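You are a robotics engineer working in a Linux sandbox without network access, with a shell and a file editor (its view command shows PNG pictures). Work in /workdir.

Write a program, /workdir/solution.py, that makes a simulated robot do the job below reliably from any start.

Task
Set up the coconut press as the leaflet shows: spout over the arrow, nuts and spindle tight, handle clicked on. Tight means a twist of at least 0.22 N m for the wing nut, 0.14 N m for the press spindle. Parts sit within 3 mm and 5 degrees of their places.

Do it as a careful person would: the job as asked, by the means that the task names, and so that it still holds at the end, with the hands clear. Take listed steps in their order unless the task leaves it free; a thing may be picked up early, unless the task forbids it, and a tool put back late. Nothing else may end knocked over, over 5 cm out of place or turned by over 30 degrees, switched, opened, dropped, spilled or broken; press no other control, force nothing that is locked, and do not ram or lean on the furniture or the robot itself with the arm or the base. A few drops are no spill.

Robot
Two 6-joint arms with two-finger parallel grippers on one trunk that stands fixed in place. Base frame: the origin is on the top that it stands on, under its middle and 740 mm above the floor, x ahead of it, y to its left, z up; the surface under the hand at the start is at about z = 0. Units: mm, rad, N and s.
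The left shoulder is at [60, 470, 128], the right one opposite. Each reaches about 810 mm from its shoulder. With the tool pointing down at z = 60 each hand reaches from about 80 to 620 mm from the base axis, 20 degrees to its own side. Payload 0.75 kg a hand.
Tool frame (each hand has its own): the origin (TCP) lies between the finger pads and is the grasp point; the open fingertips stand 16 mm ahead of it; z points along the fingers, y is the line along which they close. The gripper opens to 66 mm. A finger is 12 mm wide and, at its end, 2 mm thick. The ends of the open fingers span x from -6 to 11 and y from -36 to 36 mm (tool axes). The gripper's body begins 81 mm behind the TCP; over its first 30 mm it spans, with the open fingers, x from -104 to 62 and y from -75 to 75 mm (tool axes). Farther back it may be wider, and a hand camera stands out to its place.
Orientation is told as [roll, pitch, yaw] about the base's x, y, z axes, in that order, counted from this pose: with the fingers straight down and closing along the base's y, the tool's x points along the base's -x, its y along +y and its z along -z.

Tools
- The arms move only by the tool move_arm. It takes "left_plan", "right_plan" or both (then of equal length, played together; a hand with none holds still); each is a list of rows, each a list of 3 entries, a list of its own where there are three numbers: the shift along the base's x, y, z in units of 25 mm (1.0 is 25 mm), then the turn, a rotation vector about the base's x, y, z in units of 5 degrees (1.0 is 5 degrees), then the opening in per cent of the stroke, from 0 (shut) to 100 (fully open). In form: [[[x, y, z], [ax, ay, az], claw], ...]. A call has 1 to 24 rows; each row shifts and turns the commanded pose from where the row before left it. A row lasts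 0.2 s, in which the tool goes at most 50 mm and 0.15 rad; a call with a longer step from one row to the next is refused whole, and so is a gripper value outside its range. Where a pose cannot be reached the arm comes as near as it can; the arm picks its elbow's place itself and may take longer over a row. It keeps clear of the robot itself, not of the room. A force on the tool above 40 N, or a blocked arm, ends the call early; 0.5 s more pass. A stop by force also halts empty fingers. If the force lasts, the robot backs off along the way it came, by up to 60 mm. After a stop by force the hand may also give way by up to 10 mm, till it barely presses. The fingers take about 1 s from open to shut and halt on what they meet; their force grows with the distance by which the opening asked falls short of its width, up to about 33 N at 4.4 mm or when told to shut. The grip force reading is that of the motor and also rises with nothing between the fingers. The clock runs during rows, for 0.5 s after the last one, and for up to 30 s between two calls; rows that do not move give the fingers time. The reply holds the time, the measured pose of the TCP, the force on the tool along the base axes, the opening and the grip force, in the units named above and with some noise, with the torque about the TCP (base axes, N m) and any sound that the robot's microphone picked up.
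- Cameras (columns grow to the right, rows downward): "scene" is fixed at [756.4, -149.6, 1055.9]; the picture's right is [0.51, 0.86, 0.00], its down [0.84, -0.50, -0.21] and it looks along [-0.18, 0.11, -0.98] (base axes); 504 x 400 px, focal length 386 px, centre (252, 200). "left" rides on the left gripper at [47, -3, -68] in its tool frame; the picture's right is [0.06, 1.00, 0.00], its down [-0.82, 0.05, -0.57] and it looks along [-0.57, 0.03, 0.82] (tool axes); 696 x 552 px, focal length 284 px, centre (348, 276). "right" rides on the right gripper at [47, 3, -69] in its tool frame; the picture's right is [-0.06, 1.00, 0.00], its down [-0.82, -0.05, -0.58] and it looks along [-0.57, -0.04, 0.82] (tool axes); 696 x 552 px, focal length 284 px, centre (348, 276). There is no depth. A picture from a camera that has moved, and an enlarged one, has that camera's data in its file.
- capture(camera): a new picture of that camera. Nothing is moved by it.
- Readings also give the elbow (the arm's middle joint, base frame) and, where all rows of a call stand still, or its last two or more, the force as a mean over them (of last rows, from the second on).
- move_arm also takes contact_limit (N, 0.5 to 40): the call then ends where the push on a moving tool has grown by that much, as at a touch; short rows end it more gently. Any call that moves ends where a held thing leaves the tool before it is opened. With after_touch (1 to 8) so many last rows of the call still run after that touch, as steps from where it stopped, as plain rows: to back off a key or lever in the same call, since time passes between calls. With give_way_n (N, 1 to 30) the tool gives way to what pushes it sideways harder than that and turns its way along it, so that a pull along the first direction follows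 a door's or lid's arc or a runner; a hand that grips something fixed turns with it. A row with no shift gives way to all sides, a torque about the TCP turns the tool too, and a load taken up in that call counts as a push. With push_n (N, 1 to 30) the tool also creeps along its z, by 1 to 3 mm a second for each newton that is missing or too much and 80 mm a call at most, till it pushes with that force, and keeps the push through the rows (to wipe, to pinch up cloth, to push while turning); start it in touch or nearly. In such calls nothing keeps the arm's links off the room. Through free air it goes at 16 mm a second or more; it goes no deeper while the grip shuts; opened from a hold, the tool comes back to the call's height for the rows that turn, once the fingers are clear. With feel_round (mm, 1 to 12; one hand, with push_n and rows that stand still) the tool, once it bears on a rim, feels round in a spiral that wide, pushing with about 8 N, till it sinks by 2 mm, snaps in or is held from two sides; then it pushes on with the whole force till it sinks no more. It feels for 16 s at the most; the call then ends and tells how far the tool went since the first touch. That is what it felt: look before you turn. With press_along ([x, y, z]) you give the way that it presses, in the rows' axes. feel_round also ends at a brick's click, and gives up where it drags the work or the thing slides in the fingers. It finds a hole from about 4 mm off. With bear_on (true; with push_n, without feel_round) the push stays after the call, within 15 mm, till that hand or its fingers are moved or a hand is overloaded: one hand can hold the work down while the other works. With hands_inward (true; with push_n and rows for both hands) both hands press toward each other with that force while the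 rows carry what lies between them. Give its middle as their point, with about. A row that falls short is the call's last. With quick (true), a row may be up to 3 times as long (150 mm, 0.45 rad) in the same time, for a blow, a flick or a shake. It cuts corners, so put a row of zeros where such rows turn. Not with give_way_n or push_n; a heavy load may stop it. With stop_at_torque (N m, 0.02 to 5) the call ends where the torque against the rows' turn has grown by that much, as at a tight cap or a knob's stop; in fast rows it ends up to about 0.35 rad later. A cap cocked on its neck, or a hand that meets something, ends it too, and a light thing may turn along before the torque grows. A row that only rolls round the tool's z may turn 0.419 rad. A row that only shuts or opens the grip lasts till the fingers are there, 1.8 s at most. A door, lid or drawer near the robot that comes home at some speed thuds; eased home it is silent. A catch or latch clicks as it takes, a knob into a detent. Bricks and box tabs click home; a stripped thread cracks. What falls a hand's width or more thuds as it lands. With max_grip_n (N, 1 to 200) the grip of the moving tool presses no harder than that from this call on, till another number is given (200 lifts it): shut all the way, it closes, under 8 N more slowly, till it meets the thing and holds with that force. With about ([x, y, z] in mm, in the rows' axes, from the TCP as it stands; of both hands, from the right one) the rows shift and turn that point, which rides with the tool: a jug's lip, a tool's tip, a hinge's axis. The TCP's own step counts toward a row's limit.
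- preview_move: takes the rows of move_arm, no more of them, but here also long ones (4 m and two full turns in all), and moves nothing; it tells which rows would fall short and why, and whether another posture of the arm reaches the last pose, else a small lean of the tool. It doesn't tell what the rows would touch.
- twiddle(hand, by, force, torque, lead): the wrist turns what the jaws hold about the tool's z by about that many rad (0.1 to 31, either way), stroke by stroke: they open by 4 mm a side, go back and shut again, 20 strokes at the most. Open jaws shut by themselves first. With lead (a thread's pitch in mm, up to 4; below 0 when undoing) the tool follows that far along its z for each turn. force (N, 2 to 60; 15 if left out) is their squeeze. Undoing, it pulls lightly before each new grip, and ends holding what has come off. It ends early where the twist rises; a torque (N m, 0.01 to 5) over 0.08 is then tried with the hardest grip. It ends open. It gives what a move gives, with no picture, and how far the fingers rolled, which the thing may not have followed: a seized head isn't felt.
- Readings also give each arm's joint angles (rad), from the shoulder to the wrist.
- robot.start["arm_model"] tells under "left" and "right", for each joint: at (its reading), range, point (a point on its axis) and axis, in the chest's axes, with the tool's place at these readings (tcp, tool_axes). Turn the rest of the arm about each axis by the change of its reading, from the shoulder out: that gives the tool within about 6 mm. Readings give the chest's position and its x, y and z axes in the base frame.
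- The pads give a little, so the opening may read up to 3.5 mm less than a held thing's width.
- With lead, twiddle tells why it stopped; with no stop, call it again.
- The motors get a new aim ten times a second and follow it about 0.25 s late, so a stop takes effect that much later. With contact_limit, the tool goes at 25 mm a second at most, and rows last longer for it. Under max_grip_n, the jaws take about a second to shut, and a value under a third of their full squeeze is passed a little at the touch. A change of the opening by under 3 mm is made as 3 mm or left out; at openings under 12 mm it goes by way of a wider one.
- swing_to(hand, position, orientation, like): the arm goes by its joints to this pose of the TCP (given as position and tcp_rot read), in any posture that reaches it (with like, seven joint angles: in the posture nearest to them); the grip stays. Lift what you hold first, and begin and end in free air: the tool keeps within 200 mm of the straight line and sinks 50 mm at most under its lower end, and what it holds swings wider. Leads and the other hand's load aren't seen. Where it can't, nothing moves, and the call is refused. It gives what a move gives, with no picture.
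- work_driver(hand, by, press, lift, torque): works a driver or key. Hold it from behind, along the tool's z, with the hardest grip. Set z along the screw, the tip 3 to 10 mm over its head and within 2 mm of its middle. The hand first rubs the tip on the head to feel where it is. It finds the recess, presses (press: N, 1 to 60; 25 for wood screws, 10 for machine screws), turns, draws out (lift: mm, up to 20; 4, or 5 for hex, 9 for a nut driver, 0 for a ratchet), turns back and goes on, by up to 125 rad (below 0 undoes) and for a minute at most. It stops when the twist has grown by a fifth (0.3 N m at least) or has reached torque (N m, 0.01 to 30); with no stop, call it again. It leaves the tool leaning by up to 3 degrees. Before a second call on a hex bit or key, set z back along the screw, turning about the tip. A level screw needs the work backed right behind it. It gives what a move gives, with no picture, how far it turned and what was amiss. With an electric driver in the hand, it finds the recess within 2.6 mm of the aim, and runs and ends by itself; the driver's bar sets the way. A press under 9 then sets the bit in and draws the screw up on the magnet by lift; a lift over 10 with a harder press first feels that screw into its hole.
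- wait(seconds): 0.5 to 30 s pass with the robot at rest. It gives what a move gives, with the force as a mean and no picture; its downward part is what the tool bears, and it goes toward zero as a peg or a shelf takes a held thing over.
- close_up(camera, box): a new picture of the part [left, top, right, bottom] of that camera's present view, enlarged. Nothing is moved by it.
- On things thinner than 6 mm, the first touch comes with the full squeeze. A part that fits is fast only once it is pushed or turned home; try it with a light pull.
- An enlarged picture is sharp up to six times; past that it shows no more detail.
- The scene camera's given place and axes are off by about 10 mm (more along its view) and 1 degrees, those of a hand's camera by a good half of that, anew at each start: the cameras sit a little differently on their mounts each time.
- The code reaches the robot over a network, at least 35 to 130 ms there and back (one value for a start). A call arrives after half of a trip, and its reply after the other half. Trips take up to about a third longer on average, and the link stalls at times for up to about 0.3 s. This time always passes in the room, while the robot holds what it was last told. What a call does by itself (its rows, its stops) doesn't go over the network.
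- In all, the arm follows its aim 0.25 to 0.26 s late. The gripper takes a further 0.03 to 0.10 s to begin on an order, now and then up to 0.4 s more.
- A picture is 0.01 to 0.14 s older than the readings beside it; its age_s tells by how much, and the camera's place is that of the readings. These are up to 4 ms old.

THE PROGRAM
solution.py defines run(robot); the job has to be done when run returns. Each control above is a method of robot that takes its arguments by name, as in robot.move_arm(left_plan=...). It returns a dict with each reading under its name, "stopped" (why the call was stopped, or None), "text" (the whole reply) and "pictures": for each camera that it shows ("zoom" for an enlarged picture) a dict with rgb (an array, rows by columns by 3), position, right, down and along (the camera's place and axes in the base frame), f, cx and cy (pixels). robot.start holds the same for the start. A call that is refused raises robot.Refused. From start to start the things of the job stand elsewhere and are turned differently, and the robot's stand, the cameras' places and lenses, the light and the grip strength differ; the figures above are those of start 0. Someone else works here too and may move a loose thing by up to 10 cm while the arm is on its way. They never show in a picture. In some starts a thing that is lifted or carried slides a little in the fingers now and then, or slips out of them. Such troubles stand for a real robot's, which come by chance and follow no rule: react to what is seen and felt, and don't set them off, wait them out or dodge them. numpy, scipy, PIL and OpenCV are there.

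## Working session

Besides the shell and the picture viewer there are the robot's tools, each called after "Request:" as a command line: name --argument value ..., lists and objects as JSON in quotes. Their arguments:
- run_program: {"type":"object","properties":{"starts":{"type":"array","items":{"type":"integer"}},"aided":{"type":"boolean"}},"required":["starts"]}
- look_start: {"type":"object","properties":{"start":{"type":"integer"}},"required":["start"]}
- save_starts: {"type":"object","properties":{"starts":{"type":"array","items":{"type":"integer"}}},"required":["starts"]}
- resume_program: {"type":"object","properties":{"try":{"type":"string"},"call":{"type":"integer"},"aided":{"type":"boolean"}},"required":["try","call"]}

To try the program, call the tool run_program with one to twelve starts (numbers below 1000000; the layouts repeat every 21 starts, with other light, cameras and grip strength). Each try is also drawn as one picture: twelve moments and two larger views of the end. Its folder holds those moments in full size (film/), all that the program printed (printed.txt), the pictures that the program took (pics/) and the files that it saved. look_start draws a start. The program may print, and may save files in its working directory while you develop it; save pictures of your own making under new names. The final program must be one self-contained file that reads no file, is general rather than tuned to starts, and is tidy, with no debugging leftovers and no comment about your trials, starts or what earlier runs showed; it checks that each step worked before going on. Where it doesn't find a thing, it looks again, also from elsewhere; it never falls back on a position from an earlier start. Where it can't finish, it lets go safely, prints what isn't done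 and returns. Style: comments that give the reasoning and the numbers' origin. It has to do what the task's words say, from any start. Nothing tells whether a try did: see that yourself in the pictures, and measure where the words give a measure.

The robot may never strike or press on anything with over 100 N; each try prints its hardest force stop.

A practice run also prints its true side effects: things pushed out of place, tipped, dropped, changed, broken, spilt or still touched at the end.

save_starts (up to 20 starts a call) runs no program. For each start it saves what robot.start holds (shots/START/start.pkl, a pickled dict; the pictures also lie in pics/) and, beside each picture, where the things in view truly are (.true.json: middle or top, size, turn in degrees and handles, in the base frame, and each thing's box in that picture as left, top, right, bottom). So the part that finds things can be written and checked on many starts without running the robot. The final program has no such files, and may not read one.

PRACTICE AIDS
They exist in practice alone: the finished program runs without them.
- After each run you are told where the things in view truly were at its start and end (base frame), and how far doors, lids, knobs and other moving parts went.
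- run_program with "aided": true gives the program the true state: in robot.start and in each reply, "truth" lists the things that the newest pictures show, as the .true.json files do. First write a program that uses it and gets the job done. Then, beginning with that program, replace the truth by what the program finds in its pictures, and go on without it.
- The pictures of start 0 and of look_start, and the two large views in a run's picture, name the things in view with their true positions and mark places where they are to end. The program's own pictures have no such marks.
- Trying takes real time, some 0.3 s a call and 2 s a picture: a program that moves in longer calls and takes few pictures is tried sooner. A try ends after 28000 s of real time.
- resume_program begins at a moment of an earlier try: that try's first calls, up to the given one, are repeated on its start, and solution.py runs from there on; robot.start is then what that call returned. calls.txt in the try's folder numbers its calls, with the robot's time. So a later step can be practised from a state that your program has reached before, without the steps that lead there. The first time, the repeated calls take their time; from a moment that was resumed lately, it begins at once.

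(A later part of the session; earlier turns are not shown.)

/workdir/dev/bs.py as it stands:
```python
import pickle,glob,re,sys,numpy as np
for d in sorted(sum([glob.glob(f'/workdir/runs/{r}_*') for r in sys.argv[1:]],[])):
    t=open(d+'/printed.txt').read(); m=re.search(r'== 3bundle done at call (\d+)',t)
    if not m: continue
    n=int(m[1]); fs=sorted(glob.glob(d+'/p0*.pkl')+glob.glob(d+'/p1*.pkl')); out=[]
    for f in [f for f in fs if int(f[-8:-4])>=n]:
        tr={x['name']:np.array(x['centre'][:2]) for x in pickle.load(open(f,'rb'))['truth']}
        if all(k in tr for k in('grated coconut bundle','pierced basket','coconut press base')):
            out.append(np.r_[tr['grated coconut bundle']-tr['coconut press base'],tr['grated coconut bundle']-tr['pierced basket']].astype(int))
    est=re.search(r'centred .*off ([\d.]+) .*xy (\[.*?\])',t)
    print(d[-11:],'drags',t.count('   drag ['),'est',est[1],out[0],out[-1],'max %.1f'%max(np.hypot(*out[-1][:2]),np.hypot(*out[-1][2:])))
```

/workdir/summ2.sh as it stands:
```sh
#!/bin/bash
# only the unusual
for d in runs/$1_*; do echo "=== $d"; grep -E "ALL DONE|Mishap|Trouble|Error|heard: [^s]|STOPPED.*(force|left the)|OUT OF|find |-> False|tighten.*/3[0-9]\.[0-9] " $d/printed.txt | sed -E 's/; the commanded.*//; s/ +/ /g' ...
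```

Request:
run_program --starts '[1002,1023,1044,1014,1015,1016,1017,1018,1019,1020,1021,1032]' --aided true

```text
start 1002: the program ran to its end; ended at 1382 s after 884 calls; force stops 0; side effects: none; picture: runs/071_start1002/film.png
truly, at the start (base frame, mm): coconut press base middle [512.0, 75.0, 80.0], turned 96.0 degrees; drip pan middle [624.0, -151.0, 23.0], turned -112.0 degrees; pierced basket middle [407.0, -312.0, 45.0], turned 96.0 degrees; grated coconut bundle middle [466.0, -178.0, 38.0], turned 87.0 degrees; pressing plate middle [608.0, -352.0, 28.0], turned -33.0 degrees; cross beam middle [644.0, 323.0, 41.0], turned 93.0 degrees; wing nut middle [567.0, 254.0, 40.0], turned 93.0 degrees; wing nut middle [564.0, 329.0, 40.0], turned 93.0 degrees; press spindle middle [481.0, 395.0, 49.0], turned 93.0 degrees; red press handle middle [466.0, 285.0, 37.0], turned 93.0 degrees; coconut press leaflet middle [208.0, 50.0, 133.0], turned 90.0 degrees; press parts board middle [548.0, -242.0, 5.0], turned 87.0 degrees
truly, at the end (base frame, mm): coconut press base middle [380.0, 30.0, 80.0], turned 87.0 degrees; drip pan middle [395.0, 29.0, 31.0], turned 87.0 degrees; pierced basket middle [381.0, 29.0, 57.0], turned 50.0 degrees; grated coconut bundle middle [381.0, 29.0, 50.0], turned 148.0 degrees; pressing plate middle [381.0, 30.0, 95.0], turned -83.0 degrees; cross beam middle [380.0, 30.0, 145.0], turned 87.0 degrees; wing nut middle [377.0, -42.0, 162.0], turned 6.0 degrees; wing nut middle [383.0, 102.0, 162.0], turned 31.0 degrees; press spindle middle [380.0, 30.0, 158.0], turned -2.0 degrees; red press handle middle [380.0, 30.0, 196.0], turned 88.0 degrees; press parts rack middle [543.0, 338.0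, 15.0], turned 93.0 degrees; press parts board middle [548.0, -242.0, 5.0], turned 87.0 degrees

start 1023: the program ran to its end; ended at 1217 s after 820 calls; force stops 0; side effects: none; picture: runs/071_start1023/film.png
truly, at the start (base frame, mm): coconut press base middle [512.0, 75.0, 80.0], turned 96.0 degrees; drip pan middle [624.0, -151.0, 23.0], turned -112.0 degrees; pierced basket middle [407.0, -312.0, 45.0], turned 96.0 degrees; grated coconut bundle middle [466.0, -178.0, 38.0], turned 87.0 degrees; pressing plate middle [608.0, -352.0, 28.0], turned -33.0 degrees; cross beam middle [644.0, 323.0, 41.0], turned 93.0 degrees; wing nut middle [567.0, 254.0, 40.0], turned 93.0 degrees; wing nut middle [564.0, 329.0, 40.0], turned 93.0 degrees; press spindle middle [481.0, 395.0, 49.0], turned 93.0 degrees; red press handle middle [466.0, 285.0, 37.0], turned 93.0 degrees; coconut press leaflet middle [208.0, 50.0, 133.0], turned 90.0 degrees; press parts board middle [548.0, -242.0, 5.0], turned 87.0 degrees
truly, at the end (base frame, mm): coconut press base middle [377.0, 26.0, 80.0], turned 90.0 degrees; drip pan middle [392.0, 26.0, 31.0], turned 90.0 degrees; pierced basket middle [378.0, 25.0, 57.0], turned -159.0 degrees; grated coconut bundle middle [378.0, 26.0, 50.0], turned 151.0 degrees; pressing plate middle [377.0, 26.0, 95.0], turned -79.0 degrees; cross beam middle [377.0, 27.0, 145.0], turned 90.0 degrees; wing nut middle [377.0, -46.0, 162.0], turned 0.0 degrees; wing nut middle [378.0, 98.0, 162.0], turned 27.0 degrees; press spindle middle [377.0, 27.0, 158.0], turned -15.0 degrees; red press handle middle [377.0, 27.0, 196.0], turned 165.0 degrees; press parts rack middle [543.0, 338.0, 15.0], turned 93.0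 degrees; press parts board middle [548.0, -242.0, 5.0], turned 87.0 degrees

start 1044: the program ran to its end; ended at 1301 s after 874 calls; force stops 0; side effects: none; picture: runs/071_start1044/film.png
truly, at the start (base frame, mm): coconut press base middle [512.0, 75.0, 80.0], turned 96.0 degrees; drip pan middle [624.0, -151.0, 23.0], turned -112.0 degrees; pierced basket middle [407.0, -312.0, 45.0], turned 96.0 degrees; grated coconut bundle middle [466.0, -178.0, 38.0], turned 87.0 degrees; pressing plate middle [608.0, -352.0, 28.0], turned -33.0 degrees; cross beam middle [644.0, 323.0, 41.0], turned 93.0 degrees; wing nut middle [567.0, 254.0, 40.0], turned 93.0 degrees; wing nut middle [564.0, 329.0, 40.0], turned 93.0 degrees; press spindle middle [481.0, 395.0, 49.0], turned 93.0 degrees; red press handle middle [466.0, 285.0, 37.0], turned 93.0 degrees; coconut press leaflet middle [208.0, 50.0, 133.0], turned 90.0 degrees; press parts board middle [548.0, -242.0, 5.0], turned 87.0 degrees
truly, at the end (base frame, mm): coconut press base middle [375.0, 26.0, 80.0], turned 90.0 degrees; drip pan middle [389.0, 25.0, 31.0], turned 89.0 degrees; pierced basket middle [375.0, 25.0, 57.0], turned -159.0 degrees; pressing plate middle [374.0, 25.0, 95.0], turned -81.0 degrees; cross beam middle [375.0, 26.0, 145.0], turned 90.0 degrees; wing nut middle [374.0, -46.0, 162.0], turned 19.0 degrees; wing nut middle [375.0, 98.0, 162.0], turned 31.0 degrees; press spindle middle [375.0, 26.0, 158.0], turned -2.0 degrees; red press handle middle [375.0, 26.0, 196.0], turned 89.0 degrees; press parts rack middle [543.0, 338.0, 15.0], turned 93.0 degrees; press parts board middle [548.0, -242.0, 5.0], turned 87.0 degrees

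start 1014: the program ran to its end; ended at 1275 s after 848 calls; force stops 0; side effects: none; picture: runs/071_start1014/film.png
truly, at the start (base frame, mm): coconut press base middle [509.0, 63.0, 80.0], turned 87.0 degrees; drip pan middle [613.0, -209.0, 23.0], turned 16.0 degrees; pierced basket middle [399.0, -360.0, 42.0], turned -67.0 degrees; grated coconut bundle middle [445.0, -175.0, 38.0], turned 90.0 degrees; pressing plate middle [612.0, -352.0, 28.0], turned 146.0 degrees; cross beam middle [659.0, 319.0, 41.0], turned 90.0 degrees; wing nut middle [579.0, 254.0, 40.0], turned 90.0 degrees; wing nut middle [579.0, 329.0, 40.0], turned 90.0 degrees; press spindle middle [498.0, 398.0, 49.0], turned 90.0 degrees; red press handle middle [479.0, 288.0, 37.0], turned 90.0 degrees; coconut press leaflet middle [192.0, 21.0, 133.0], turned 89.0 degrees; press parts board middle [530.0, -235.0, 5.0], turned 90.0 degrees
truly, at the end (base frame, mm): coconut press base middle [364.0, 35.0, 80.0], turned 90.0 degrees; drip pan middle [379.0, 36.0, 31.0], turned 89.0 degrees; pierced basket middle [365.0, 35.0, 57.0], turned -55.0 degrees; pressing plate middle [365.0, 37.0, 95.0], turned 101.0 degrees; cross beam middle [365.0, 36.0, 145.0], turned 90.0 degrees; wing nut middle [365.0, 107.0, 162.0], turned 30.0 degrees; wing nut middle [364.0, -37.0, 162.0], turned 0.0 degrees; press spindle middle [365.0, 36.0, 158.0], turned 14.0 degrees; red press handle middle [365.0, 36.0, 196.0], turned 103.0 degrees; press parts rack middle [559.0, 339.0, 15.0], turned 90.0 degrees; press parts board middle [530.0, -235.0, 5.0], turned 90.0 degrees

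start 1015: the program ran to its end; ended at 1283 s after 835 calls; force stops 0; side effects: none; picture: runs/071_start1015/film.png
truly, at the start (base frame, mm): coconut press base middle [535.0, 72.0, 80.0], turned 89.0 degrees; drip pan middle [628.0, -186.0, 23.0], turned 34.0 degrees; pierced basket middle [479.0, -275.0, 45.0], turned -79.0 degrees; grated coconut bundle middle [454.0, -183.0, 38.0], turned 90.0 degrees; pressing plate middle [588.0, -340.0, 28.0], turned 140.0 degrees; cross beam middle [636.0, 310.0, 41.0], turned 89.0 degrees; wing nut middle [555.0, 247.0, 40.0], turned 89.0 degrees; wing nut middle [557.0, 322.0, 40.0], turned 89.0 degrees; press spindle middle [478.0, 394.0, 49.0], turned 89.0 degrees; red press handle middle [456.0, 285.0, 37.0], turned 89.0 degrees
truly, at the end (base frame, mm): coconut press base middle [354.0, 28.0, 80.0], turned 97.0 degrees; drip pan middle [369.0, 30.0, 31.0], turned 97.0 degrees; pierced basket middle [355.0, 28.0, 57.0], turned 4.0 degrees; pressing plate middle [355.0, 29.0, 95.0], turned 114.0 degrees; cross beam middle [354.0, 29.0, 145.0], turned 96.0 degrees; wing nut middle [363.0, -43.0, 162.0], turned 10.0 degrees; wing nut middle [346.0, 100.0, 162.0], turned 27.0 degrees; press spindle middle [354.0, 29.0, 158.0], turned 2.0 degrees; red press handle middle [354.0, 29.0, 196.0], turned 92.0 degrees; press parts rack middle [537.0, 333.0, 15.0], turned 89.0 degrees; press parts board middle [540.0, -243.0, 5.0], turned 90.0 degrees

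start 1016: the program ran to its end; ended at 1149 s after 768 calls; force stops 0; side effects: none; picture: runs/071_start1016/film.png
truly, at the start (base frame, mm): coconut press base middle [500.0, 50.0, 80.0], turned 90.0 degrees; drip pan middle [649.0, -197.0, 23.0], turned 74.0 degrees; pierced basket middle [417.0, -351.0, 45.0], turned 168.0 degrees; grated coconut bundle middle [633.0, -21.0, 28.0], turned 126.0 degrees; pressing plate middle [579.0, -349.0, 28.0], turned -84.0 degrees; cross beam middle [641.0, 335.0, 41.0], turned 99.0 degrees; wing nut middle [572.0, 259.0, 40.0], turned 99.0 degrees; wing nut middle [560.0, 333.0, 40.0], turned 99.0 degrees; press spindle middle [470.0, 390.0, 49.0], turned 99.0 degrees; red press handle middle [467.0, 278.0, 37.0], turned 99.0 degrees; coconut press leaflet middle [173.0, 88.0, 133.0], turned 87.0 degrees; press parts board middle [532.0, -239.0, 5.0], turned 91.0 degrees
truly, at the end (base frame, mm): coconut press base middle [341.0, 30.0, 80.0], turned 88.0 degrees; drip pan middle [356.0, 29.0, 31.0], turned 88.0 degrees; pierced basket middle [341.0, 30.0, 57.0], turned -89.0 degrees; grated coconut bundle middle [341.0, 31.0, 50.0], turned 78.0 degrees; pressing plate middle [341.0, 30.0, 95.0], turned -23.0 degrees; cross beam middle [341.0, 30.0, 145.0], turned 88.0 degrees; wing nut middle [343.0, 102.0, 162.0], turned 32.0 degrees; wing nut middle [339.0, -42.0, 162.0], turned 15.0 degrees; press spindle middle [341.0, 30.0, 158.0], turned 86.0 degrees; red press handle middle [340.0, 30.0, 196.0], turned 85.0 degrees; press parts rack middle [538.0, 340.0, 15.0], turned 99.0 degrees; press parts board middle [532.0, -239.0, 5.0], turned 91.0 degrees

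start 1017: the program ran to its end; ended at 1268 s after 843 calls; force stops 0; side effects: none; picture: runs/071_start1017/film.png
truly, at the start (base frame, mm): coconut press base middle [506.0, 76.0, 80.0], turned 88.0 degrees; drip pan middle [653.0, -348.0, 23.0], turned 16.0 degrees; pierced basket middle [518.0, -332.0, 45.0], turned -175.0 degrees; grated coconut bundle middle [563.0, -150.0, 38.0], turned 39.0 degrees; pressing plate middle [368.0, -304.0, 24.0], turned -102.0 degrees; cross beam middle [646.0, 321.0, 41.0], turned 93.0 degrees; wing nut middle [570.0, 251.0, 40.0], turned 93.0 degrees; wing nut middle [566.0, 326.0, 40.0], turned 93.0 degrees; press spindle middle [482.0, 392.0, 49.0], turned 93.0 degrees; red press handle middle [468.0, 281.0, 37.0], turned 93.0 degrees; coconut press leaflet middle [186.0, 83.0, 133.0], turned 91.0 degrees; press parts board middle [537.0, -251.0, 5.0], turned 88.0 degrees
truly, at the end (base frame, mm): coconut press base middle [356.0, 30.0, 80.0], turned 92.0 degrees; drip pan middle [370.0, 30.0, 31.0], turned 92.0 degrees; pierced basket middle [356.0, 30.0, 57.0], turned -95.0 degrees; grated coconut bundle middle [357.0, 29.0, 50.0], turned 70.0 degrees; pressing plate middle [356.0, 30.0, 95.0], turned 154.0 degrees; cross beam middle [355.0, 31.0, 145.0], turned 92.0 degrees; wing nut middle [358.0, -42.0, 162.0], turned 15.0 degrees; wing nut middle [354.0, 102.0, 162.0], turned 14.0 degrees; press spindle middle [355.0, 31.0, 158.0], turned 32.0 degrees; red press handle middle [355.0, 31.0, 196.0], turned 122.0 degrees; press parts rack middle [545.0, 335.0, 15.0], turned 93.0 degrees; press parts board middle [537.0, -251.0, 5.0], turned 88.0 degrees

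start 1018: the program ran to its end; ended at 1406 s after 870 calls; force stops 0; side effects: none; picture: runs/071_start1018/film.png
truly, at the start (base frame, mm): coconut press base middle [524.0, 72.0, 80.0], turned 104.0 degrees; drip pan middle [613.0, -196.0, 23.0], turned -92.0 degrees; pierced basket middle [363.0, -362.0, 40.0], turned -90.0 degrees; grated coconut bundle middle [498.0, -329.0, 38.0], turned -78.0 degrees; pressing plate middle [622.0, -323.0, 28.0], turned 4.0 degrees; cross beam middle [654.0, 337.0, 41.0], turned 92.0 degrees; wing nut middle [577.0, 270.0, 40.0], turned 92.0 degrees; wing nut middle [574.0, 344.0, 40.0], turned 92.0 degrees; press spindle middle [491.0, 412.0, 49.0], turned 92.0 degrees; red press handle middle [475.0, 301.0, 37.0], turned 92.0 degrees; coconut press leaflet middle [196.0, 71.0, 133.0], turned 96.0 degrees; press parts board middle [530.0, -235.0, 5.0], turned 90.0 degrees
truly, at the end (base frame, mm): coconut press base middle [372.0, 29.0, 80.0], turned 94.0 degrees; drip pan middle [387.0, 30.0, 31.0], turned 93.0 degrees; pierced basket middle [371.0, 30.0, 57.0], turned -78.0 degrees; pressing plate middle [372.0, 29.0, 95.0], turned 34.0 degrees; cross beam middle [372.0, 29.0, 145.0], turned 94.0 degrees; wing nut middle [377.0, -42.0, 162.0], turned -25.0 degrees; wing nut middle [366.0, 101.0, 162.0], turned 22.0 degrees; press spindle middle [372.0, 29.0, 158.0], turned 65.0 degrees; red press handle middle [372.0, 29.0, 196.0], turned 156.0 degrees; press parts rack middle [554.0, 354.0, 15.0], turned 92.0 degrees; press parts board middle [530.0, -235.0, 5.0], turned 90.0 degrees

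start 1019: the program ran to its end; ended at 1472 s after 922 calls; force stops 0; side effects: none; picture: runs/071_start1019/film.png
truly, at the start (base frame, mm): coconut press base middle [505.0, 75.0, 80.0], turned 92.0 degrees; drip pan middle [591.0, -173.0, 23.0], turned -99.0 degrees; pierced basket middle [409.0, -368.0, 43.0], turned -63.0 degrees; grated coconut bundle middle [640.0, 36.0, 28.0], turned 32.0 degrees; pressing plate middle [597.0, -340.0, 28.0], turned -153.0 degrees; cross beam middle [640.0, 310.0, 41.0], turned 88.0 degrees; wing nut middle [558.0, 248.0, 40.0], turned 88.0 degrees; wing nut middle [561.0, 323.0, 40.0], turned 88.0 degrees; press spindle middle [484.0, 396.0, 49.0], turned 88.0 degrees; red press handle middle [459.0, 287.0, 37.0], turned 88.0 degrees; coconut press leaflet middle [193.0, 74.0, 133.0], turned 89.0 degrees; press parts board middle [530.0, -235.0, 5.0], turned 90.0 degrees
truly, at the end (base frame, mm): coconut press base middle [361.0, 27.0, 80.0], turned 88.0 degrees; drip pan middle [376.0, 26.0, 31.0], turned 88.0 degrees; pierced basket middle [361.0, 28.0, 57.0], turned 130.0 degrees; grated coconut bundle middle [361.0, 26.0, 50.0], turned 50.0 degrees; pressing plate middle [361.0, 28.0, 95.0], turned 172.0 degrees; cross beam middle [360.0, 28.0, 145.0], turned 88.0 degrees; wing nut middle [363.0, 99.0, 162.0], turned 32.0 degrees; wing nut middle [359.0, -45.0, 162.0], turned 17.0 degrees; press spindle middle [360.0, 28.0, 158.0], turned 59.0 degrees; red press handle middle [360.0, 28.0, 196.0], turned 148.0 degrees; press parts rack middle [541.0, 334.0, 15.0], turned 88.0 degrees; press parts board middle [530.0, -235.0, 5.0], turned 90.0 degrees

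start 1020: the program ran to its end; ended at 1152 s after 758 calls; force stops 0; side effects: none; picture: runs/071_start1020/film.png
truly, at the start (base frame, mm): coconut press base middle [527.0, 70.0, 80.0], turned 97.0 degrees; drip pan middle [573.0, -202.0, 23.0], turned 175.0 degrees; pierced basket middle [480.0, -328.0, 45.0], turned 89.0 degrees; grated coconut bundle middle [384.0, -326.0, 28.0], turned 16.0 degrees; pressing plate middle [573.0, -356.0, 28.0], turned 102.0 degrees; cross beam middle [653.0, 313.0, 41.0], turned 85.0 degrees; wing nut middle [567.0, 256.0, 40.0], turned 85.0 degrees; wing nut middle [574.0, 331.0, 40.0], turned 85.0 degrees; press spindle middle [501.0, 408.0, 49.0], turned 85.0 degrees; red press handle middle [471.0, 300.0, 37.0], turned 85.0 degrees; coconut press leaflet middle [178.0, 47.0, 133.0], turned 86.0 degrees; press parts board middle [566.0, -259.0, 5.0], turned 89.0 degrees
truly, at the end (base frame, mm): coconut press base middle [344.0, 28.0, 80.0], turned 86.0 degrees; drip pan middle [358.0, 28.0, 31.0], turned 85.0 degrees; pierced basket middle [343.0, 29.0, 57.0], turned 162.0 degrees; grated coconut bundle middle [345.0, 29.0, 50.0], turned -2.0 degrees; pressing plate middle [343.0, 28.0, 95.0], turned 157.0 degrees; cross beam middle [344.0, 29.0, 145.0], turned 86.0 degrees; wing nut middle [349.0, 100.0, 162.0], turned 22.0 degrees; wing nut middle [338.0, -43.0, 162.0], turned 8.0 degrees; press spindle middle [344.0, 29.0, 158.0], turned 59.0 degrees; red press handle middle [344.0, 29.0, 196.0], turned 148.0 degrees; press parts rack middle [555.0, 342.0, 15.0], turned 85.0 degrees; press parts board middle [566.0, -259.0, 5.0], turned 89.0 degrees

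start 1021: the program ran to its end; ended at 1301 s after 856 calls; force stops 0; side effects: none; picture: runs/071_start1021/film.png
truly, at the start (base frame, mm): coconut press base middle [511.0, 76.0, 80.0], turned 93.0 degrees; drip pan middle [635.0, -149.0, 23.0], turned -87.0 degrees; pierced basket middle [367.0, -299.0, 41.0], turned 63.0 degrees; grated coconut bundle middle [462.0, -194.0, 38.0], turned 88.0 degrees; pressing plate middle [569.0, -347.0, 28.0], turned -14.0 degrees; cross beam middle [659.0, 330.0, 41.0], turned 88.0 degrees; wing nut middle [577.0, 267.0, 40.0], turned 88.0 degrees; wing nut middle [580.0, 342.0, 40.0], turned 88.0 degrees; press spindle middle [502.0, 414.0, 49.0], turned 88.0 degrees; red press handle middle [479.0, 305.0, 37.0], turned 88.0 degrees; coconut press leaflet middle [182.0, 47.0, 133.0], turned 94.0 degrees; press parts board middle [545.0, -257.0, 5.0], turned 88.0 degrees
truly, at the end (base frame, mm): coconut press base middle [356.0, 32.0, 80.0], turned 91.0 degrees; drip pan middle [370.0, 33.0, 31.0], turned 92.0 degrees; pierced basket middle [356.0, 33.0, 57.0], turned -7.0 degrees; grated coconut bundle middle [357.0, 33.0, 50.0], turned 152.0 degrees; pressing plate middle [356.0, 33.0, 95.0], turned 32.0 degrees; cross beam middle [356.0, 32.0, 145.0], turned 92.0 degrees; wing nut middle [358.0, -40.0, 162.0], turned 19.0 degrees; wing nut middle [354.0, 103.0, 162.0], turned 0.0 degrees; press spindle middle [356.0, 32.0, 158.0], turned 58.0 degrees; red press handle middle [356.0, 32.0, 196.0], turned 149.0 degrees; press parts rack middle [560.0, 353.0, 15.0], turned 88.0 degrees; press parts board middle [545.0, -257.0, 5.0], turned 88.0 degrees

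start 1032: the program ran to its end; ended at 1300 s after 821 calls; force stops 0; side effects: none; picture: runs/071_start1032/film.png
truly, at the start (base frame, mm): coconut press base middle [524.0, -23.0, 80.0], turned 100.0 degrees; drip pan middle [593.0, -272.0, 23.0], turned -27.0 degrees; pierced basket middle [394.0, -362.0, 45.0], turned 81.0 degrees; grated coconut bundle middle [412.0, -460.0, 38.0], turned 73.0 degrees; pressing plate middle [546.0, -423.0, 28.0], turned 4.0 degrees; cross beam middle [647.0, 223.0, 41.0], turned 92.0 degrees; wing nut middle [570.0, 155.0, 40.0], turned 92.0 degrees; wing nut middle [567.0, 230.0, 40.0], turned 92.0 degrees; press spindle middle [485.0, 297.0, 49.0], turned 92.0 degrees; red press handle middle [469.0, 186.0, 37.0], turned 92.0 degrees; coconut press leaflet middle [210.0, -19.0, 133.0], turned 88.0 degrees; press parts rack middle [547.0, 239.0, 15.0], turned 92.0 degrees; press parts board middle [530.0, -335.0, 5.0], turned 90.0 degrees
truly, at the end (base frame, mm): coconut press base middle [378.0, -30.0, 80.0], turned 87.0 degrees; drip pan middle [392.0, -31.0, 31.0], turned 88.0 degrees; pierced basket middle [377.0, -30.0, 57.0], turned 142.0 degrees; grated coconut bundle middle [376.0, -30.0, 50.0], turned 104.0 degrees; pressing plate middle [376.0, -30.0, 95.0], turned 45.0 degrees; cross beam middle [378.0, -30.0, 145.0], turned 87.0 degrees; wing nut middle [381.0, 42.0, 162.0], turned 29.0 degrees; wing nut middle [374.0, -102.0, 162.0], turned 2.0 degrees; press spindle middle [378.0, -30.0, 158.0], turned -3.0 degrees; red press handle middle [378.0, -30.0, 196.0], turned 88.0 degrees; press parts board middle [530.0, -335.0, 5.0], turned 90.0 degrees; press parts rack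 middle [547.0, 239.0, 15.0], turned 92.0 degrees
```

```bash
cd /workdir && ./summ2.sh 071; python dev/bs.py 071 | awk '{printf $NF" "}'; grep -c "free place" runs/071*/printed.txt | sed 's/.*start//; s/.printed.txt//' | tr '\n' ' '
```

```text
=== runs/071_start1002
 [323] STOPPED stopped in row 5 (left hand): the held thing left the tool
Mishap: the left arm was stopped in row 5 (left hand): the held thing left the tool
[329] find beam
 [505] tighten drag 0.09: 0.04/23.8 0.03/23.8 0.02/23.8 0.06/23.8 0.06/24.0 0.07/24.2 0.10/24.2 0.07/24.5 0.04/24.5 0.09/25.0 0.41/25.0 [520] STOPPED stopped in row 1 (ri
ALL DONE
=== runs/071_start1014
Mishap: the pan is not where it was.
[93] find pan
ALL DONE
=== runs/071_start1015
ALL DONE
=== runs/071_start1016
ALL DONE
=== runs/071_start1017
 [452] tighten drag 0.07: 0.07/23.8 0.01/23.8 0.02/23.8 0.02/23.8 0.05/23.8 0.05/23.9 0.29/24.4 0.38/24.4 0.40/24.5 0.47/24.6 [468] STOPPED stopped in row 1 (right hand):
ALL DONE
=== runs/071_start1018
 [128] STOPPED stopped in row 9 (left hand): the held thing left the tool
Mishap: the left arm was stopped in row 9 (left hand): the held thing left the tool
[135] find pan
 [192] STOPPED stopped in row 5 (right hand): the held thing left the tool
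Mishap: the right arm was stopped in row 5 (right hand): the held thing left the tool
[197] find basket
ALL DONE
=== runs/071_start1019
Mishap: the pan does not sit right.
 [271] STOPPED stopped in row 6 (left hand): the held thing left the tool
Mishap: the left arm was stopped in row 6 (left hand): the held thing left the tool
[277] find bundle
 [374] STOPPED stopped in row 7 (right hand): the held thing left the tool
Mishap: the right arm was stopped in row 7 (right hand): the held thing left the tool
[380] find plate
 [573] tighten drag 0.09: 0.01/23.8 0.03/23.8 0.04/23.8 0.01/23.8 0.05/23.8 0.08/23.8 0.09/24.1 0.28/24.6 0.42/25.1 0.45/25.3 [593] STOPPED stopped in row 1 (right hand):
ALL DONE
=== runs/071_start1020
ALL DONE
=== runs/071_start1021
ALL DONE
=== runs/071_start1023
ALL DONE
=== runs/071_start1032
ALL DONE
=== runs/071_start1044
Mishap: the beam is not where it was.
[362] find beam
ALL DONE
1.4 1.0 2.2 1.0 1.4 1.4 2.0 2.0 1.4 1.0 2.0 1.4 1002:1 1014:0 1015:0 1016:0 1017:0 1018:1 1019:1 1020:0 1021:1 1023:1 1032:0 1044:1 
```

```bash
cd /workdir; grep -h -A2 "tighten.*STOPPED" runs/071_start1017/printed.txt runs/071_start1002/printed.txt | sed -E 's/ +/ /g' | cut -c1-330; echo; grep -B9 -A5 "does not sit right" runs/071_start1019/printed.txt | sed -E 's/ +/ /g' | cut -c1-150; grep -h "tighten" runs/071_start1018/printed.txt | sed -E 's/ +/ /g'| cut -c1-420
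```

```text
 [452] tighten drag 0.07: 0.07/23.8 0.01/23.8 0.02/23.8 0.02/23.8 0.05/23.8 0.05/23.9 0.29/24.4 0.38/24.4 0.40/24.5 0.47/24.6 [468] STOPPED stopped in row 1 (right hand): the held thing left the tool; the commanded pose is now the measured one
 -> True lean 1
 [471] SEATED wing nut tilt 0.4 yaw 0.0 off 0.0 h 0.2 xy [-0. -0.] TRUE rel [ 2. -72. 162.] yaw -77.0 tilt 0
--
 [505] tighten drag 0.09: 0.04/23.8 0.03/23.8 0.02/23.8 0.06/23.8 0.06/24.0 0.07/24.2 0.10/24.2 0.07/24.5 0.04/24.5 0.09/25.0 0.41/25.0 [520] STOPPED stopped in row 1 (right hand): the held thing left the tool; the commanded pose is now the measured one
 0.24/23.8 0.68/23.8 -> True lean 0
 [525] SEATED wing nut tilt 0.3 yaw 0.0 off 0.1 h 0.1 xy [-0.1 0. ] TRUE rel [ -3. -72. 162.] yaw -82.0 tilt 0

 gap 2.1 33.0
 [133] left sees pan 0.68 n231 moved [-1. 2.4 -0.9] [-3.9 -0.2 -1. ] err [3.9 1.8 0.4] yaw 7.1 tilt 2.2/2
 [133] l tilt 2.2 yaw -1.4 off 4.0 h 145.8 xy [-4.5 -0.6] f [0.3, -0.9, 0.3]
 [136] l tilt 0.2 yaw 0.6 off 1.2 h 12.1 xy [-1.3 -0.1] f [0.6, -1.7, -0.4]
 [153] l tilt 0.3 yaw 0.4 off 0.7 h 0.6 xy [-0.7 -0.1] f [1.1, -3.0, 0.1]
 [156] SEATED pan tilt 0.2 yaw -7.7 off 0.5 h 0.3 xy [-0.5 0. ] TRUE rel [15. -3. 31.] yaw -7.0 tilt 0
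 [160] view of pan by scene
 spout seen n 30 score 0.46 err [ 3.5 -0.1 0.2] yaw -0.1 tilt 0.2/0 tilt 0.2 yaw -7.7 off 0.5 h 0.3 xy [-0.5 -0. ]
 [164] SEATED pan tilt 0.2 yaw -7.3 off 0.5 h 0.0 xy [-0.6 -0.1] TRUE rel [15. -3. 31.] yaw -7.0 tilt 0
Mishap: the pan does not sit right.
[164] recover
 [172] view of pan by scene
 spout seen n 30 score 0.45 err [ 3.6 -0.1 0.1] yaw 0.1 tilt 0.2/0 tilt 0.2 yaw -7.4 off 0.5 h 0.1 xy [-0.6 -0.1]
 [176] SEATED pan tilt 0.2 yaw -7.5 off 0.5 h 0.2 xy [-0.6 -0.1] TRUE rel [15. -3. 31.] yaw -7.0 tilt 0
[176] take pan left lean 10/0 at [365.3 26.1 18.2]
 [498] tighten drag 0.08: 0.05/23.8 0.06/23.8 0.05/23.8 0.02/23.8 0.04/23.8 0.14/24.6 0.20/24.6 0.37/25.1 0.40/25.1 0.45/25.3 -> True lean 1
 [612] tighten drag 0.07: 0.05/23.7 0.06/23.7 0.05/23.7 0.04/23.7 0.04/23.7 0.06/23.7 0.15/23.8 0.24/24.3 0.28/24.3 0.30/24.6 0.36/24.8 0.45/25.1 -> True lean 0
 [799] tighten drag 0.07: 0.20/9.6 0.22/9.6 0.21/9.6 0.28/9.6 0.29/9.6 0.34/9.6 -> True lean 5
```

```bash
cd /workdir && python - <<'E'
import re,glob,numpy as np
R={'nut':[],'sp':[]}
for f in sorted(glob.glob('runs/06[0-9]*/printed.txt')+glob.glob('runs/07*/printed.txt')):
    for m in re.finditer(r'tighten drag ([-\d.]+):(.*?)-> (True|False)',open(f).read(),re.S):
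        v=np.array(re.findall(r'(-?[\d.]+)/([\d.]+)',m[2]),float)
        if not len(v) or m[3]=='False': continue
        t=np.sort(np.r_[0,v[:,0]-float(m[1])]); k='nut' if v[0,1]>15 else 'sp'
        R[k].append((t[-2],t[-1]))
        if t[-2]<(.22 if k=='nut' else .14): print(f[5:18],k,' '.join(m[2].split()[-5:]))
for k,v in R.items(): v=np.array(v); print(k,len(v),'second',np.percentile(v[:,0],[0,5,25,50]).round(2),'max',np.percentile(v[:,1],[0,50,95,100]).round(2))
E
```

```text
060_start37/p nut 0.05/23.8 0.05/23.8 0.07/24.1 0.15/24.1 0.50/24.9
060_start40/p nut 0.06/24.4 0.01/23.8 0.09/20.9 0.10/24.1 0.40/24.6
060_start42/p nut 0.05/23.8 0.06/24.0 0.06/24.0 0.20/24.3 0.45/24.3
063_start48/p nut 0.06/23.8 0.05/23.8 0.07/23.8 0.08/23.8 0.50/24.4
066_start57/p nut 0.06/23.8 0.05/23.8 0.03/23.8 0.10/23.8 0.56/24.2
066_start58/p nut 0.06/24.0 0.03/24.0 0.12/24.3 0.23/25.0 0.49/25.3
066_start60/p nut 0.06/24.1 0.06/24.1 0.03/24.1 0.13/24.4 0.45/25.2
066_start61/p nut 0.02/23.8 0.06/23.8 0.06/23.9 0.17/24.3 0.44/24.3
066_start65/p nut 0.05/23.8 0.05/23.8 0.15/24.2 0.18/25.0 0.46/25.3
066_start68/p nut 0.01/23.8 0.13/24.5 0.27/25.2 0.41/25.2 0.25/25.5
067_start69/p nut the measured one 0.28/22.7 0.59/22.7
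069_start74/p nut 0.13/24.1 0.02/24.1 0.06/24.4 0.24/24.4 0.53/24.8
069_start75/p nut 0.08/23.9 0.04/23.9 0.11/23.9 0.26/25.1 0.40/25.5
069_start82/p nut 0.14/24.3 0.05/20.2 0.04/24.3 0.09/24.3 0.48/25.0
069_start84/p nut 0.05/23.8 0.03/23.8 0.08/24.0 0.18/24.3 0.48/24.3
069_start85/p nut 0.03/23.8 0.06/23.8 0.05/23.8 0.18/24.3 0.46/25.1
070_start1003 nut 0.07/23.8 0.02/23.8 0.09/23.9 0.31/24.6 0.48/25.1
070_start1006 nut 0.05/23.8 0.06/23.8 0.03/24.0 0.07/23.8 0.50/24.6
070_start1010 nut 0.05/23.7 0.07/23.7 0.06/24.1 0.14/24.1 0.52/24.1
071_start1017 nut 0.02/23.8 0.06/23.8 0.12/23.9 0.15/24.1 0.44/24.6
071_start1020 nut 0.24/23.9 0.10/24.2 0.08/24.2 0.08/24.5 0.46/24.8
071_start1023 nut 0.19/24.2 0.05/24.2 0.04/24.2 0.08/24.6 0.46/25.0
nut 142 second [0.   0.08 0.25 0.29] max [0.28 0.38 0.49 0.59]
sp 67 second [0.21 0.21 0.23 0.24] max [0.26 0.37 0.44 0.52]
```

```bash
cd /workdir && ls src dev && wc -l src/*.py && cat build.sh
```

```text
dev:
bb.py
bench.py
bench_make.py
bs.py
cal1.pkl
cal1.py
cal2.py
ck.py
collect.py
ed.py
fing.pkl
fing.py
g1.py
g2.py
g3.py
geo.py
hook.py
jl.py
lib0.py
m1.py
m2.py
m3.py
m4.py
m5.py
mc.py
off.py
p1.py
p2.py
p3.py
p4.py
p5.py
p6.py
parts.py
plot.py
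r0.py
r1.py
r10.py
r11.py
r12.py
r13.py
r14.py
r15.py
r16.py
r17.py
r18.py
r19.py
r2.py
r20.py
r21.py
r22.py
r3.py
r4.py
r5.py
r6.py
r7.py
r8.py
r9.py
s1.py
s2.py
s3.py
s4.py
s5.py
sp.py
t1.py
t2.py
t3.py
t4.py
t5.py
t6.py
t_turn.py
t_turn2.py
tw.py
vis.py

src:
a_geometry.py
b_shapes.py
c_vision.py
d_filter.py
e_arm.py
f_bench.py
g_plan.py
h_job.py
i_press.py
   105 src/a_geometry.py
   306 src/b_shapes.py
   163 src/c_vision.py
   154 src/d_filter.py
   241 src/e_arm.py
   178 src/f_bench.py
   227 src/g_plan.py
   443 src/h_job.py
   390 src/i_press.py
  2207 total
#!/bin/bash
# build.sh [extra files]: src/*.py (+ dev hooks) -> solution.py
cd /workdir; cat src/[a-z]_*.py "$@" > solution.py; python -m py_compile solution.py && wc -l solution.py
```

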